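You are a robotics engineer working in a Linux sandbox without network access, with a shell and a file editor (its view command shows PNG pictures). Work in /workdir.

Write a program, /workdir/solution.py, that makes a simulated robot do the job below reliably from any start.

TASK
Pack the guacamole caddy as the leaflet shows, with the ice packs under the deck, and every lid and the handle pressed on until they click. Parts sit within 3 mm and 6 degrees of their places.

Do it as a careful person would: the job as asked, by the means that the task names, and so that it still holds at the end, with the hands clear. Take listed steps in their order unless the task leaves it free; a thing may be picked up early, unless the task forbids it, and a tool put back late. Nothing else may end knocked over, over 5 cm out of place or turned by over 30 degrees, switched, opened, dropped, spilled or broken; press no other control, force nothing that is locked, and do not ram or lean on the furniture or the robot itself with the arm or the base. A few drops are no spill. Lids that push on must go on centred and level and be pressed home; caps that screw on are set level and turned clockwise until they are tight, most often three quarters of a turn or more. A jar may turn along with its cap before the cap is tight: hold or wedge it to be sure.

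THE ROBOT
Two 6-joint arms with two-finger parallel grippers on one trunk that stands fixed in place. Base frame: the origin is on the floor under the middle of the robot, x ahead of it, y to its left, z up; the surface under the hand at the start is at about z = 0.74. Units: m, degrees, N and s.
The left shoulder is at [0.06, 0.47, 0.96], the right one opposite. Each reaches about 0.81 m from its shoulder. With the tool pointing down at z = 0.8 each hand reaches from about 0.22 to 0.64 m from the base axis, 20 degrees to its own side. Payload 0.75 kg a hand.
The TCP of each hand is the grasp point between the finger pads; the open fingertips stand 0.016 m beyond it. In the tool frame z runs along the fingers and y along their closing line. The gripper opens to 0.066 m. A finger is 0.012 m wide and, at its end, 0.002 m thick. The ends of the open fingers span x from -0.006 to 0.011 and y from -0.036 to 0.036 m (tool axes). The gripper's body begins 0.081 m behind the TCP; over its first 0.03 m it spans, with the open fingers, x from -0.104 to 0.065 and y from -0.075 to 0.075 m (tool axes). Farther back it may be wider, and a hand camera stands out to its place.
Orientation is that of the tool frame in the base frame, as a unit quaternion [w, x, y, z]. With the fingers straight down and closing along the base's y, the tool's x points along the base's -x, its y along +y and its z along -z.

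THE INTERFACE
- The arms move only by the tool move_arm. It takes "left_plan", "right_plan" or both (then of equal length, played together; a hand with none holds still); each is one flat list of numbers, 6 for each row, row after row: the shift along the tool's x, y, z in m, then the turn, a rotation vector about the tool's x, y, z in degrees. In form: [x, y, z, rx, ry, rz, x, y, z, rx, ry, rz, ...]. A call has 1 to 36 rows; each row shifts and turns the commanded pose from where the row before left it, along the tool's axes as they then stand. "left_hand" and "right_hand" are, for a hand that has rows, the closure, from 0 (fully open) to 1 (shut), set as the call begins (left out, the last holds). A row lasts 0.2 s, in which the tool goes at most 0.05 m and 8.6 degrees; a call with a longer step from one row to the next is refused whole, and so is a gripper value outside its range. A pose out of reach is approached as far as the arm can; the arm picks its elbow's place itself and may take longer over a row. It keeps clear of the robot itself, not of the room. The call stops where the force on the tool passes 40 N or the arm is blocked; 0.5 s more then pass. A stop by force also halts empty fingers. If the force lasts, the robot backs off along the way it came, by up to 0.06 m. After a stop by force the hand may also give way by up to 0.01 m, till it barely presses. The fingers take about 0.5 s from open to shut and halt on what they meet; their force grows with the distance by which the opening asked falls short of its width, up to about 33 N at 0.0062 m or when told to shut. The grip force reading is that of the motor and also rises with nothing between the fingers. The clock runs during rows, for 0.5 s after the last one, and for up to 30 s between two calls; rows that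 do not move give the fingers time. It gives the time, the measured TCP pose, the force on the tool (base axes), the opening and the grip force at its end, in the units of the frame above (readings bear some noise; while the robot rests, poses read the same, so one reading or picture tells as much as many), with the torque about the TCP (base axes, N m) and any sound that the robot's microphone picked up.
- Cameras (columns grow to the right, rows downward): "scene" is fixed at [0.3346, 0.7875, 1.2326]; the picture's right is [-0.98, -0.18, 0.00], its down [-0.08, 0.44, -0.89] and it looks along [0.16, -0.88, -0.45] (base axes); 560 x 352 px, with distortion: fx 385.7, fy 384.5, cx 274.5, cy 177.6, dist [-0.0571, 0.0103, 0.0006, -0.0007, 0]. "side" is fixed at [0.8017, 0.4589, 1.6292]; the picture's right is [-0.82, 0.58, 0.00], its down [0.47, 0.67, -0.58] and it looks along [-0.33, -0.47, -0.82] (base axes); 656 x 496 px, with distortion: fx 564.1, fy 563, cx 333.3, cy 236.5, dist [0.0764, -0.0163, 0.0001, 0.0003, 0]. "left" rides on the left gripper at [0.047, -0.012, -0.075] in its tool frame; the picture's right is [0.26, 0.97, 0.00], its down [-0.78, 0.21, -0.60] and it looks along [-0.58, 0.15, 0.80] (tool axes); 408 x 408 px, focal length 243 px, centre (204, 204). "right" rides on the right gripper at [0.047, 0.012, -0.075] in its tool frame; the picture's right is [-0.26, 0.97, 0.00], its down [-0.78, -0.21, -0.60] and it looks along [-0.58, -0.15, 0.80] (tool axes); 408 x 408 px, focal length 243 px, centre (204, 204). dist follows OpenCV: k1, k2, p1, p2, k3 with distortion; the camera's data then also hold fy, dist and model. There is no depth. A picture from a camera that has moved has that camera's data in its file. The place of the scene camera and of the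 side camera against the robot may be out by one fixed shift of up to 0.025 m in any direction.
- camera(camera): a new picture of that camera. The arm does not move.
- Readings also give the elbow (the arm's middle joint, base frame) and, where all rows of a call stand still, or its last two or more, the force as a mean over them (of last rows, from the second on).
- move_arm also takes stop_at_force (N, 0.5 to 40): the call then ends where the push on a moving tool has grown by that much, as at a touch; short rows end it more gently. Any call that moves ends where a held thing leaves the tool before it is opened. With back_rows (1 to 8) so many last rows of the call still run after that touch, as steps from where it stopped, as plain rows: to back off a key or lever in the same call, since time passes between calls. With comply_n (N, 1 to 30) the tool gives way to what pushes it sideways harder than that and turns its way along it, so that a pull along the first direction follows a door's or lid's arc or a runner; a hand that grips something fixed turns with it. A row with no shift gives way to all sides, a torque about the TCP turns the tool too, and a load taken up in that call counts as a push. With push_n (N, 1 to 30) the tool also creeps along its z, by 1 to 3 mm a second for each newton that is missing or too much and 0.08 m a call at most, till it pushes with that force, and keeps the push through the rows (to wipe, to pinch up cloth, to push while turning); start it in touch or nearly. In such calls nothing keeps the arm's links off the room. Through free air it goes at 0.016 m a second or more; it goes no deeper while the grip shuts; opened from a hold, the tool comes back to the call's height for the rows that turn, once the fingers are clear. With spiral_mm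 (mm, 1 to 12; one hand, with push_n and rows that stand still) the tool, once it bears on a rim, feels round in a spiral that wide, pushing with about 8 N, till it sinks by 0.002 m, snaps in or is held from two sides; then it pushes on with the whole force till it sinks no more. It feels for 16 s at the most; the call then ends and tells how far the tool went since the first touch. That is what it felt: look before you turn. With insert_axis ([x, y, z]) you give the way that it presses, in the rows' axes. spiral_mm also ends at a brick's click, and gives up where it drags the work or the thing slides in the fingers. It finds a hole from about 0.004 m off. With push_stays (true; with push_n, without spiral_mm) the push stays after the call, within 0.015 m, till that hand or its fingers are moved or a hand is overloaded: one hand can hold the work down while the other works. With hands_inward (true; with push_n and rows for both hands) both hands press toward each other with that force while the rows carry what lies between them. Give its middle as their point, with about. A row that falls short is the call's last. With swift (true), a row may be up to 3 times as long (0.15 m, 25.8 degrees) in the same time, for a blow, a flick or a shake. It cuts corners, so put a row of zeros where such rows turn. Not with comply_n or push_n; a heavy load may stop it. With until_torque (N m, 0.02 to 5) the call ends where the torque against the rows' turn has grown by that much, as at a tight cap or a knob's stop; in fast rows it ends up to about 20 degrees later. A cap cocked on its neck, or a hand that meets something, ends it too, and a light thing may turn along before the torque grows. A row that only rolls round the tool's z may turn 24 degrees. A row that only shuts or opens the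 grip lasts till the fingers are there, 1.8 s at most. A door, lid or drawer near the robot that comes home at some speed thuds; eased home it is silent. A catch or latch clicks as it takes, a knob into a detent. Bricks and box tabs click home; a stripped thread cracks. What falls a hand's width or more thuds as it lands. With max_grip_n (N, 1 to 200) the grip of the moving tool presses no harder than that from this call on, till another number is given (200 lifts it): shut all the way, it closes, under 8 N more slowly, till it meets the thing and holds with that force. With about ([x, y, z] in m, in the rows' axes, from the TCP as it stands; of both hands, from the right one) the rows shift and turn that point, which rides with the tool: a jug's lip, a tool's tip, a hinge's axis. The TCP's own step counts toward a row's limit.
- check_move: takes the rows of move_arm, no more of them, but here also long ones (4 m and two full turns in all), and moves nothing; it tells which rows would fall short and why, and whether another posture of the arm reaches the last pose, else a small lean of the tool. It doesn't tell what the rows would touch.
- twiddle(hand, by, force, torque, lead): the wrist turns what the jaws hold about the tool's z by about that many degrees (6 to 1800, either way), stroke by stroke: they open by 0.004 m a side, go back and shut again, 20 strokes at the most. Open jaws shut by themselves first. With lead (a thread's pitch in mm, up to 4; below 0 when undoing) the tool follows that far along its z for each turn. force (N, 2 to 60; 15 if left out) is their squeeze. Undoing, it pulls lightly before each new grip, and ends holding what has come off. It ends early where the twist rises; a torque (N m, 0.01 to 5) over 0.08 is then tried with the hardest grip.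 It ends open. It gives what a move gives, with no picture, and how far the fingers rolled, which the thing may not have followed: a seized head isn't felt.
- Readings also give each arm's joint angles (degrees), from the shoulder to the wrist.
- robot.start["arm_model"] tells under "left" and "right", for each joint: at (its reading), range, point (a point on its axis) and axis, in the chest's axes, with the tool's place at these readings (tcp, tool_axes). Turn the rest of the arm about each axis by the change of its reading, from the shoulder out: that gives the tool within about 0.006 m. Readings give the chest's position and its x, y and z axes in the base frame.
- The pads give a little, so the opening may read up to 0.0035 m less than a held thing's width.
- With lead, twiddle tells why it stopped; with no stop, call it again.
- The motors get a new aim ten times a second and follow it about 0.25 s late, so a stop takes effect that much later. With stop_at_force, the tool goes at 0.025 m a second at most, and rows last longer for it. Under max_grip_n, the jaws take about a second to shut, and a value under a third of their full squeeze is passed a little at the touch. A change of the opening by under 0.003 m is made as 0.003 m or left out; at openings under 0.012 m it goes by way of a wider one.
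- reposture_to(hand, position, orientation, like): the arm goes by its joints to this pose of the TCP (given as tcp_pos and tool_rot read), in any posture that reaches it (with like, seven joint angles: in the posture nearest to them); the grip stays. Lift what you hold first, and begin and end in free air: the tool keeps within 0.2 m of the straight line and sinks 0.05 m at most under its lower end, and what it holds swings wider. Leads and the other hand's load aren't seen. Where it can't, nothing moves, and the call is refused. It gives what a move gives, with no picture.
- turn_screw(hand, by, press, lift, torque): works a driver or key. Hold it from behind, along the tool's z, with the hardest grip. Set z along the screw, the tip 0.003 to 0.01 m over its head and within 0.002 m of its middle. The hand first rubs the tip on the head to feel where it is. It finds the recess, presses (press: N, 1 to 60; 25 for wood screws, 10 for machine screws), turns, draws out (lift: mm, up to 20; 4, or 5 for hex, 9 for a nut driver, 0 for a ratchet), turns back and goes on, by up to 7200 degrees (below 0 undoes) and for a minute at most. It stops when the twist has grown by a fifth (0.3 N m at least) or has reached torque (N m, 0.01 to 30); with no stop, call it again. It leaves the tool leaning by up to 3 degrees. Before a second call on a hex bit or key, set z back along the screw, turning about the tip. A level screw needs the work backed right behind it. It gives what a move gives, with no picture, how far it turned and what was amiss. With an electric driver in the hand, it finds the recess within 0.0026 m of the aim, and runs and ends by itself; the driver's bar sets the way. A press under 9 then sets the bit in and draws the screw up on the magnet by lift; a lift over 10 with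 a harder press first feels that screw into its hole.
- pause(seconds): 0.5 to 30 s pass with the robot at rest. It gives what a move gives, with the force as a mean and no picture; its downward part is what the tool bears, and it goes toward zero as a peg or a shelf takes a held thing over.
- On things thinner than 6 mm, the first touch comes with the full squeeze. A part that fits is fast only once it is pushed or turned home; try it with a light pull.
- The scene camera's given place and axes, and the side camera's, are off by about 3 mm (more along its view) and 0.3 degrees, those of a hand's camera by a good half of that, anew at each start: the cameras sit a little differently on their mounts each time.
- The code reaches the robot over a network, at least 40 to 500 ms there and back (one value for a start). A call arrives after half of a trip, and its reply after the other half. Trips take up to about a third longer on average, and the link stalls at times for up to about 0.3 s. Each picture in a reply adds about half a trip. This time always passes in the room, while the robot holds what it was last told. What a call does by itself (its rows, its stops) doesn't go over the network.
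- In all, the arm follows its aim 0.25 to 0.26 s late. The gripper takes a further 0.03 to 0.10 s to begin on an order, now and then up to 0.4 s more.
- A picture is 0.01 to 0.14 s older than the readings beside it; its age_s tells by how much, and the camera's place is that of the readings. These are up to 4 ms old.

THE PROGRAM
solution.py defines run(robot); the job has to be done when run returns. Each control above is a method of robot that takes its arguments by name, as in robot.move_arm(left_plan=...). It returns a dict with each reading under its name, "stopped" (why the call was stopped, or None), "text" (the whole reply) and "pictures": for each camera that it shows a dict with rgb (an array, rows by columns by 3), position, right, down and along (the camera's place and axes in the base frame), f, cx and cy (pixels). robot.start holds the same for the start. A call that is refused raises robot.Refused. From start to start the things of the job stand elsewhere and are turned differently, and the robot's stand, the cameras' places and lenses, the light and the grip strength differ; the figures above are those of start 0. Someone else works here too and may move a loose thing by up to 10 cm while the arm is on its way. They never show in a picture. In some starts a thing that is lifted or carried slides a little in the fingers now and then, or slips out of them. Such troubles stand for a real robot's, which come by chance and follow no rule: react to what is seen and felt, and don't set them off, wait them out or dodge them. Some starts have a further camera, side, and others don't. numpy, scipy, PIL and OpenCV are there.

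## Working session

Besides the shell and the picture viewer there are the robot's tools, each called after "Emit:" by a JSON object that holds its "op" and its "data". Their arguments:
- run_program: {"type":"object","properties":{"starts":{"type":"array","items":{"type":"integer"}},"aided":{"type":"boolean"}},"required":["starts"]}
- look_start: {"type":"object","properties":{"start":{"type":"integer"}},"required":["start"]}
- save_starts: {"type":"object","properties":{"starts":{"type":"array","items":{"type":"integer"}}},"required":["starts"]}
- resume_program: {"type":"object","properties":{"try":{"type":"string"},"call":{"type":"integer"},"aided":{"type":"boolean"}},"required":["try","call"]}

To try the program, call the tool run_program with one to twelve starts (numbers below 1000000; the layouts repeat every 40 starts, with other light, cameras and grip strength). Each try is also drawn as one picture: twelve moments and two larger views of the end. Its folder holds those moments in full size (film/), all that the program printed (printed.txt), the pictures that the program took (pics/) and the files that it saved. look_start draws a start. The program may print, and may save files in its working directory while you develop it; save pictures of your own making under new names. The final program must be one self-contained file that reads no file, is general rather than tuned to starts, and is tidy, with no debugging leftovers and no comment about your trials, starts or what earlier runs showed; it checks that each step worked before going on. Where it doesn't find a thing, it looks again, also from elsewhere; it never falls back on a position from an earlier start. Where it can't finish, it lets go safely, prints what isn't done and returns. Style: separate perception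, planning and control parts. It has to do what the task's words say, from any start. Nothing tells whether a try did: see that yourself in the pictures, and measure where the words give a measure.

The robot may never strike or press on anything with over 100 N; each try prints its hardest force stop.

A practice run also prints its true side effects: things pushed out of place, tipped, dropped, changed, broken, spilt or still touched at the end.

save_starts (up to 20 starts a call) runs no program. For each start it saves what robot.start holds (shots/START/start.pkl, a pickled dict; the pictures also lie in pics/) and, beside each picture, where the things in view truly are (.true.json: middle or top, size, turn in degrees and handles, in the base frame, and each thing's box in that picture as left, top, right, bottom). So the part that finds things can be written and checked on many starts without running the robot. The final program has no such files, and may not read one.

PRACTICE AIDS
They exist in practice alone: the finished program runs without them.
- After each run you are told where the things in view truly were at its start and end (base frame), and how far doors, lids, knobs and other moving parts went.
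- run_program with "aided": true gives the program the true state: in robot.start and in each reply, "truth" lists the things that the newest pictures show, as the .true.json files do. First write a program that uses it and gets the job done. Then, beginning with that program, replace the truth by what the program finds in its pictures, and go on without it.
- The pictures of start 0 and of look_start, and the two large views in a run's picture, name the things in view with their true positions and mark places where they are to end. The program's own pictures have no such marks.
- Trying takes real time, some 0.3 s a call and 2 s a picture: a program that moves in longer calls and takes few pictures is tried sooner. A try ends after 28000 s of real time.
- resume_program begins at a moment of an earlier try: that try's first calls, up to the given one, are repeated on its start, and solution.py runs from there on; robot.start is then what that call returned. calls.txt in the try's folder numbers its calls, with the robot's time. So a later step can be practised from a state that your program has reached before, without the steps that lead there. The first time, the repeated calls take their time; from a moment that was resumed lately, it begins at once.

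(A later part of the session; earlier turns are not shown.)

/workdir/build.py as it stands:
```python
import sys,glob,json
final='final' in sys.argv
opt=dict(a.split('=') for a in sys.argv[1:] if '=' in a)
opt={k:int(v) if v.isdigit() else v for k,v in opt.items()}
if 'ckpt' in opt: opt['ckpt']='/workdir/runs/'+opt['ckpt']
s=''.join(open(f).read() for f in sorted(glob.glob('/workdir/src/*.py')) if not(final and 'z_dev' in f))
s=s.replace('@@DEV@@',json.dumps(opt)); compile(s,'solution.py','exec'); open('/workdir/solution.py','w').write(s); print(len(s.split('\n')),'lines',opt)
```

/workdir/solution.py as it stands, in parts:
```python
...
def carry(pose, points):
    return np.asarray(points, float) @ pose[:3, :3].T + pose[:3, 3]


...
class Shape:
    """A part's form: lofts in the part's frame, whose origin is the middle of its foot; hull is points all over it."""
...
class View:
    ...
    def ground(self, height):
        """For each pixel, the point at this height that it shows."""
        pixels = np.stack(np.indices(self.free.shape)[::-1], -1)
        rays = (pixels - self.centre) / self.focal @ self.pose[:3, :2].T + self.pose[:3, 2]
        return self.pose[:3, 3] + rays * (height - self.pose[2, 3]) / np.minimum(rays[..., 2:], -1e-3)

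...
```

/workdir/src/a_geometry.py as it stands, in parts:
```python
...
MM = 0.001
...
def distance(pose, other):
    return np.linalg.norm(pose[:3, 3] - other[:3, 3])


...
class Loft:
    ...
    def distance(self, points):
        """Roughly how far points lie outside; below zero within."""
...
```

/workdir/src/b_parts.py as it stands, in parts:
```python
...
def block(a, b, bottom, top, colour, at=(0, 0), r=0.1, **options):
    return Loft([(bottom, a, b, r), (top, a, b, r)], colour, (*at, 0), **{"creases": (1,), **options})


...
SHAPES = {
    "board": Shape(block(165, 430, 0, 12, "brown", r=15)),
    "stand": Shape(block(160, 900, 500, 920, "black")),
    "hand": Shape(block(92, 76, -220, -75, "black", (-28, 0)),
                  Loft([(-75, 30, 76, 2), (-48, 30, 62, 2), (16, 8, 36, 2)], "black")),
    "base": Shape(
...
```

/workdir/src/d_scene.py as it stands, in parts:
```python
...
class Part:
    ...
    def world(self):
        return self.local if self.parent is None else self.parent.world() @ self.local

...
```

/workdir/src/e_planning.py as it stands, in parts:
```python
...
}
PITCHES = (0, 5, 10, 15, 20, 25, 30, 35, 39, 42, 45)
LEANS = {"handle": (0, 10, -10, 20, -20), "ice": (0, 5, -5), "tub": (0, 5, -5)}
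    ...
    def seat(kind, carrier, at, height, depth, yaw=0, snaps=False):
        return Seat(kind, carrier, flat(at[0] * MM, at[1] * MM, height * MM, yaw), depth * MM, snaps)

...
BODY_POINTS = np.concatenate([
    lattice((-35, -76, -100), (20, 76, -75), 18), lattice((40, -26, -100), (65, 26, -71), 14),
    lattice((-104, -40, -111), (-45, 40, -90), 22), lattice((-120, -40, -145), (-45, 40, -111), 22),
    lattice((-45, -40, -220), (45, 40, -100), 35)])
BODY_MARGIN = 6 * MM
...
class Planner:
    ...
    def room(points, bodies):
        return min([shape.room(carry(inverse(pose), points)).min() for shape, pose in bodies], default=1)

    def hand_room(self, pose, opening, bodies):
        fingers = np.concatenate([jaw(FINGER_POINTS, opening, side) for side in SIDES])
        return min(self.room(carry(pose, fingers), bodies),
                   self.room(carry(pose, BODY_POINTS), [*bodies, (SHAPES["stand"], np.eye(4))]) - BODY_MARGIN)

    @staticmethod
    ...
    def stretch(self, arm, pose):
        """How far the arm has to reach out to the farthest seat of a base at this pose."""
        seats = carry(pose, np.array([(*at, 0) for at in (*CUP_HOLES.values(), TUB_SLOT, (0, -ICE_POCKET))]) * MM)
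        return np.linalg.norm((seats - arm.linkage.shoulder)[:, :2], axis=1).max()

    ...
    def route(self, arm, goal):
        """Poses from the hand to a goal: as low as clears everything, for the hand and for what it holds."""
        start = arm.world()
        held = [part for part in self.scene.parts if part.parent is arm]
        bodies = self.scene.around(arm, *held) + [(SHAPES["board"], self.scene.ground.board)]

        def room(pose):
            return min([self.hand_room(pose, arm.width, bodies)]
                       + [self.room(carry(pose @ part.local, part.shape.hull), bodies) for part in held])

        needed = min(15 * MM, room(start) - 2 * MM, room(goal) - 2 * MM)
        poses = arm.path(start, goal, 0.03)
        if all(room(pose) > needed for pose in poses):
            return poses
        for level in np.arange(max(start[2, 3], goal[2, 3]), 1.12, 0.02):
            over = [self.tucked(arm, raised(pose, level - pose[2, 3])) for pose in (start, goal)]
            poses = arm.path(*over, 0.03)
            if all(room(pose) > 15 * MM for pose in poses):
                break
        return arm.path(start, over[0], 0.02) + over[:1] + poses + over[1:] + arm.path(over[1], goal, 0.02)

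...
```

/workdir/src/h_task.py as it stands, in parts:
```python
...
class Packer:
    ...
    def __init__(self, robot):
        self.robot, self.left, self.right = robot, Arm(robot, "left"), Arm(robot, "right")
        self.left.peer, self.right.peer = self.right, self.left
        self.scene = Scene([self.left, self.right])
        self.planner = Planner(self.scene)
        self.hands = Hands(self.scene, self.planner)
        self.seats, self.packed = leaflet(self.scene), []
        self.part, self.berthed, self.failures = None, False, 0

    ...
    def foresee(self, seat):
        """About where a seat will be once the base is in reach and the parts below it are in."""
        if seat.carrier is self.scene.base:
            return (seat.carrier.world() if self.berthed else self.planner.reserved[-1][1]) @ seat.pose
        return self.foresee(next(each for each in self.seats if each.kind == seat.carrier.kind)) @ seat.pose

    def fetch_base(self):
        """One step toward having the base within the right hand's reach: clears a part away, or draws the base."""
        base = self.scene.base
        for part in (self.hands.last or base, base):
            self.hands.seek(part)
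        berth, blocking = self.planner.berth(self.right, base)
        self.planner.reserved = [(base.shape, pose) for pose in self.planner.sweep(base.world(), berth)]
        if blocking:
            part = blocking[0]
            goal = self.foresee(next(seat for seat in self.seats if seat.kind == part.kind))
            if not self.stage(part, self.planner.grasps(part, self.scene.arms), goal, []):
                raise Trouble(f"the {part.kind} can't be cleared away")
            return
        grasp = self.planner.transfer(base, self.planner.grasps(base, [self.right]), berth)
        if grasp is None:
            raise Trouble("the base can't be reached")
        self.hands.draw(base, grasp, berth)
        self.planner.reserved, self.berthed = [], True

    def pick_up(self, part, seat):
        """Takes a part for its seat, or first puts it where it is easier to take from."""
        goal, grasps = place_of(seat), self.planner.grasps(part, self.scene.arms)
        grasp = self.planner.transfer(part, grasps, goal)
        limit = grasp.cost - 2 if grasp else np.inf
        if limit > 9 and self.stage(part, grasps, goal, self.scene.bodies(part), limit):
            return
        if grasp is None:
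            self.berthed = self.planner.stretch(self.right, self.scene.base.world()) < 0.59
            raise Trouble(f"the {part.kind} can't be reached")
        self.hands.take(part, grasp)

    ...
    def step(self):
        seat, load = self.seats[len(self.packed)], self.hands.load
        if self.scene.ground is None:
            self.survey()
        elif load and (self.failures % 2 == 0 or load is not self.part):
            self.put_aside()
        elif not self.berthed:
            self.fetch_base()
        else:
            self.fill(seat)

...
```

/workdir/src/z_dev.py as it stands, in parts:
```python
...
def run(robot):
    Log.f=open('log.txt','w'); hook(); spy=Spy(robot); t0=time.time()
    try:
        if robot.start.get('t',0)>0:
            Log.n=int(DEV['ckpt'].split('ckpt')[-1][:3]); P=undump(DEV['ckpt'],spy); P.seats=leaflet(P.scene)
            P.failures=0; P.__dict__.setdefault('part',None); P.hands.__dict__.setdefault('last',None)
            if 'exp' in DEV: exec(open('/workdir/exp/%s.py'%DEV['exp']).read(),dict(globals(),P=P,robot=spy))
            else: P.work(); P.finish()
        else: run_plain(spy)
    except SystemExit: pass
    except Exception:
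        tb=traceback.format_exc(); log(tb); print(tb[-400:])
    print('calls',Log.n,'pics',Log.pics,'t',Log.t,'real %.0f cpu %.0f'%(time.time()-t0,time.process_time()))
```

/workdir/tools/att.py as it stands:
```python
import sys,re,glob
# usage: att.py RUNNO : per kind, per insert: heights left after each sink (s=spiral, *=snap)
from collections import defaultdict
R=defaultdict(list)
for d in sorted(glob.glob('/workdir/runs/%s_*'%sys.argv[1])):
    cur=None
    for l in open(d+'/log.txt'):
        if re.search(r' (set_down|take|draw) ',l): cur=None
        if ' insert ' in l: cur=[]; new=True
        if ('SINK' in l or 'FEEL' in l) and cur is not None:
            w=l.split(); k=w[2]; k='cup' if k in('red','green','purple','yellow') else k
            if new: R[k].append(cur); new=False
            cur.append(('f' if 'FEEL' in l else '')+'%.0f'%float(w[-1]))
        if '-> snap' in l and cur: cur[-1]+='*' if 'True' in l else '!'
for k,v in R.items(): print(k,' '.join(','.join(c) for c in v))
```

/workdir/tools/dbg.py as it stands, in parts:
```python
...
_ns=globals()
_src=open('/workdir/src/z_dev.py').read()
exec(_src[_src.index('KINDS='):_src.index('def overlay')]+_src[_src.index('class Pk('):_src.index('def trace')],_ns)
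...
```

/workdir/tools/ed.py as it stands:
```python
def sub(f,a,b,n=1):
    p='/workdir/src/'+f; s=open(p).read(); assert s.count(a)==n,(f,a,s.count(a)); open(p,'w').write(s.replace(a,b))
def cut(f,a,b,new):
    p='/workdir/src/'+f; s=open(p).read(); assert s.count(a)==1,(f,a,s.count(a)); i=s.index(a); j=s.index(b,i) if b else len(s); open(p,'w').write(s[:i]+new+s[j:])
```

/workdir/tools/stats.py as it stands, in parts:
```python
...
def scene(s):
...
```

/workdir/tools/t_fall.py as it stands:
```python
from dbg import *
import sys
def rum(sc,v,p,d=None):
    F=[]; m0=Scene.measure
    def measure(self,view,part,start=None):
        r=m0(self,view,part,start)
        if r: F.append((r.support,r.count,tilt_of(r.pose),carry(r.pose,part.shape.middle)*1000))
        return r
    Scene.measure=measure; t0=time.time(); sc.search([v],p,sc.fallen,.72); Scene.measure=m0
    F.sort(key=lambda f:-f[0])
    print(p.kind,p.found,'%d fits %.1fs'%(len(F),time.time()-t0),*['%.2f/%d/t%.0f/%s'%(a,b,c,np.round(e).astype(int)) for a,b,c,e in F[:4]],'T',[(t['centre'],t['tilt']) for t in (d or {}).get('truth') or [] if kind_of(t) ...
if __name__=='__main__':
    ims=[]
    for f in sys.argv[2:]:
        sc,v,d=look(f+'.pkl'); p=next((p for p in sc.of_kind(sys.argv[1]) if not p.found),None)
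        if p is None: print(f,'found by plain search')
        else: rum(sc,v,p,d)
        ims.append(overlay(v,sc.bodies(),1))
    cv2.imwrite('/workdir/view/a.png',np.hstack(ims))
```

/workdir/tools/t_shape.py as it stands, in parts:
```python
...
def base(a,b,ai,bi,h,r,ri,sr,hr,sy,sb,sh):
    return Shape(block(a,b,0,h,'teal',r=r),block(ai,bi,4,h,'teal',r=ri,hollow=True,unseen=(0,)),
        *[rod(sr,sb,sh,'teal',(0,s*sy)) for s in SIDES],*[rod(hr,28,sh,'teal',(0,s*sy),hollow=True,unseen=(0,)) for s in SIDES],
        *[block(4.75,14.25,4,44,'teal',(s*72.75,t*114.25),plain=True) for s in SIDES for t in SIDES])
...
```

```bash
cd /workdir/tools && python - <<'EOF'
from ed import *
sub('b_parts.py','''    "stand": Shape''','''    "ground": Shape(block(165, 430, 0, 12, "brown", r=15), block(600, 1100, -40, 0, "table")),
    "stand": Shape''')
f='e_planning.py'
sub(f,'35, 39, 42, 45)','35, 39, 42, 45, 48, 51)')
sub(f,'''        return min(self.room(carry(pose, fingers), bodies),
                   self.room(carry(pose, BODY_POINTS), [*bodies, (SHAPES["stand"], np.eye(4))]) - BODY_MARGIN)
''','''        return min(self.room(carry(pose, fingers), bodies),
                   self.room(carry(pose, BODY_POINTS), [*bodies, *self.fixtures()]) - BODY_MARGIN)
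''')
sub(f,'''    def hand_room(''','''    def fixtures(self):
        return [(SHAPES["ground"], self.scene.ground.board), (SHAPES["stand"], np.eye(4))]

    def hand_room(''')
sub(f,'''+ [(SHAPES["board"], self.scene.ground.board)]''','+ self.fixtures()')
EOF
(python t_plan.py 11 9 10 12 13 14 > /tmp/p1 & python t_plan.py 15 16 17 18 19 20 > /tmp/p2; wait); head -1 /tmp/p1 | cut -c1-500; cat /tmp/p1 /tmp/p2 | grep -c FAIL; python t_survey.py 020_start8 020_start1 | cut -c1-250; cd ..; python build.py fails=4; python -m pyflakes solution.py 2>/dev/null | head
```

```text
11 25s base[-0.11 -0.02] 20 0.616 tub>r5/3[ 0.36 -0.37] cover>r0/2[ 0.36 -0.52] r5/9 ice>l0/2[0.33 0.02] ice:r5/6 ice>l30/7[ 0.33 -0.13] ice:r15/8 deck>l35/11[0.38 0.08] dec:r10/9 tub:r10/7 red:r20/7 purple>r48/14[ 0.39 -0.31] pur:r10/6 gre:r15/6 yel:r39/9 cov:r15/5 lid:r15/5 lid:r15/4 lid:r0/3 lid:r0/4 sha:r15/5 han:r18/4
0
8: 28s off[9. 3.] 0.5 med [0.71 1.31 0.08] board[-1. -0.] ag[83. 37. 86.] MISSING [] ice[ 2.7  2.4 -2.4]t7/12 cover[-0.3  2.2  3.1]t3/0 lid[-0.6 -2.4  0.2]t5/0 handle[ 2.2 -1.6  0.1]t0/0
1: 21s off[ 6. -4.] -0.1 med [0.53 0.64 0.04] board[-1. -2.] ag[51. 72. 46.] MISSING ['ice'] ice[0.1 2.8 0.1]t0/0
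2214 lines {'fails': 4}
```

```bash
cd /workdir/tools && python - <<'EOF'
from ed import *
f='h_task.py'
sub(f,'self.part, self.berthed, self.failures = None, False, 0','self.part, self.berth, self.failures = None, None, 0')
sub(f,'''            return (seat.carrier.world() if self.berthed else self.planner.reserved[-1][1]) @ seat.pose''',
'''            return (self.planner.reserved[-1][1] if self.berth is None else seat.carrier.world()) @ seat.pose''')
sub(f,'self.planner.reserved, self.berthed = [], True','self.planner.reserved, self.berth = [], base.world()')
sub(f,'''            self.berthed = self.planner.stretch(self.right, self.scene.base.world()) < 0.59
''','''            if distance(self.scene.base.world(), self.berth) > 25 * MM:
                self.berth = None
''')
sub(f,'elif not self.berthed:','elif self.berth is None:')
sub('z_dev.py',"P.__dict__.setdefault('part',None);","P.__dict__.setdefault('part',None); P.__dict__.setdefault('berth',P.scene.base.world() if P.__dict__.get('berthed') else None);")
EOF
cd ..; python build.py fails=3 until=4 ckpt=020_start4/ckpt363.pkl
```

```text
2215 lines {'fails': 3, 'until': 4, 'ckpt': '/workdir/runs/020_start4/ckpt363.pkl'}
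```

Emit:
{"op": "resume_program", "data": {"try": "020_start4", "call": 363, "aided": true}}

```text
start 4: the program ran to its end; ended at 818 s after 82 calls; force stops 0; side effects: none; picture: runs/024_start4/film.png
truly, at the start (base frame, m): blue ice pack middle [0.426, 0.312, 0.761], turned -46.0 degrees; blue ice pack middle [0.436, 0.166, 0.761], turned 170.0 degrees; white cup deck middle [0.65, 0.245, 0.765], turned -90.0 degrees; guacamole tub middle [0.472, 0.028, 0.777], turned 0.0 degrees; red tomato cup middle [0.63, -0.255, 0.777], turned -90.0 degrees; purple onion cup middle [0.712, -0.255, 0.777], turned -90.0 degrees; green cilantro cup middle [0.63, -0.34, 0.777], turned -90.0 degrees; yellow corn cup middle [0.728, -0.38, 0.777], turned -174.0 degrees; orange chili shaker middle [0.59, -0.405, 0.8], turned -90.0 degrees; green tub cover middle [0.436, -0.096, 0.764], turned -63.0 degrees; white cup lid middle [0.546, -0.255, 0.764], turned -90.0 degrees; white cup lid middle [0.546, -0.342, 0.764], turned -90.0 degrees; white cup lid middle [0.428, -0.215, 0.764], turned -108.0 degrees; white cup lid middle [0.439, -0.342, 0.764], turned -120.0 degrees; carrying handle middle [0.59, -0.458, 0.825], turned 0.0 degrees; long walnut board middle [0.59, -0.05, 0.758], turned -90.0 degrees
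truly, at the end (base frame, m): blue ice pack middle [0.54, -0.156, 0.765], turned 106.0 degrees; blue ice pack middle [0.304, 0.082, 0.749], turned 148.0 degrees; white cup deck middle [0.517, -0.081, 0.8], turned -73.0 degrees; guacamole tub middle [0.493, -0.002, 0.803], turned -73.0 degrees; red tomato cup middle [0.63, -0.255, 0.777], turned -90.0 degrees; purple onion cup middle [0.712, -0.255, 0.777], turned -90.0 degrees; green cilantro cup middle [0.63, -0.34, 0.777], turned -90.0 degrees; yellow corn cup middle [0.728, -0.38, 0.777], turned -174.0 degrees; orange chili shaker middle [0.59, -0.405, 0.8], turned -90.0 degrees; green tub cover middle [0.326, -0.315, 0.752], turned -1.0 degrees; white cup lid middle [0.546, -0.255, 0.764], turned -90.0 degrees; white cup lid middle [0.546, -0.342, 0.764], turned -90.0 degrees; white cup lid middle [0.428, -0.215, 0.764], turned -108.0 degrees; white cup lid middle [0.439, -0.342, 0.764], turned -120.0 degrees; carrying handle middle [0.59, -0.458, 0.825], turned 0.0 degrees; teal caddy base middle [0.517, -0.081, 0.78], turned -73.0 degrees
calls 445 pics 21 t 818.0 real 270 cpu 26
```

```bash
cd /workdir && grep -E "FALLEN|TROUBLE|SEATED|SINK|== call|verify|take|Error" runs/024_start4/log.txt | sed -E 's/ +/ /g' | cut -c1-260; ls runs/024_start4/*.jpg | head -3; grep -n "ice" runs/020_start4/printed.txt; head -3 runs/024_start4/calls.txt; sed -n 360,366p runs/024_start4/calls.txt;  sed -n 360,366p runs/020_start4/calls.txt
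```

```text
== call 363 t 0 packed 2 cpu 1.5
 #368 FALLEN deck 1 True [518.7 -66.7 813.8] tilt 5.8 dec:537/0.92 dec:535/0.92 dec:536/0.91 dec:533/0.91 dec:533/0.91 [([0.521, -0.076, 0.813], 6)]
 #370 FALLEN deck 2 True [519.1 -66.7 813.8] tilt 5.9 dec:555/0.92 dec:536/0.92 dec:555/0.92 dec:557/0.92 dec:558/0.92 [([0.521, -0.076, 0.813], 6)]
#370 t668 take deck right(-36, -52)/h0/p0/c7.5
 #386 SINK deck from 3.1 to 2.7 left 1.0
== call 389 t 711.9 packed 2 cpu 18.2
#389 t712 take deck right(0, -16)/h90/p15/c8.1
 #412 SINK deck from 0.4 to 0.4 left 0.5
#414 t764 verify deck seat[515.2 -72.5 795.9]
SEATED deck [ 0.9 1. -0. ] tilt 0.2 yaw 0.1
== call 415 t 764.0 packed 3 cpu 22.8
#415 t764 take tub right(0, 0)/h90/p21/c8.0
 #442 SINK tub from 0.7 to 0.2 left 0.4
#444 t818 verify tub seat[489.6 6. 777. ]
SEATED tub [ 0.7 -0.8 0.5] tilt 0.0 yaw 0.1
== call 445 t 818.0 packed 4 cpu 26.4
runs/024_start4/fall368.jpg
runs/024_start4/fall370.jpg
runs/024_start4/look368.jpg
1:Trying again: the ice sticks 6 mm above its place
1 2.3 s move_arm
2 2.5 s camera
3 5.3 s move_arm
360 643.9 s camera
361 645.7 s camera
362 647.8 s move_arm
363 648.9 s move_arm
364 653.2 s move_arm
365 655.1 s move_arm
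366 656.2 s move_arm
360 644.1 s camera
361 645.8 s camera
362 647.8 s move_arm
363 648.9 s move_arm
364 653.3 s move_arm
365 655.2 s move_arm
366 656.5 s move_arm
```

```bash
cd /workdir && python build.py fails=4 && rm -rf /tmp/src_025 && cp -r src /tmp/src_025
```

```text
2215 lines {'fails': 4}
```

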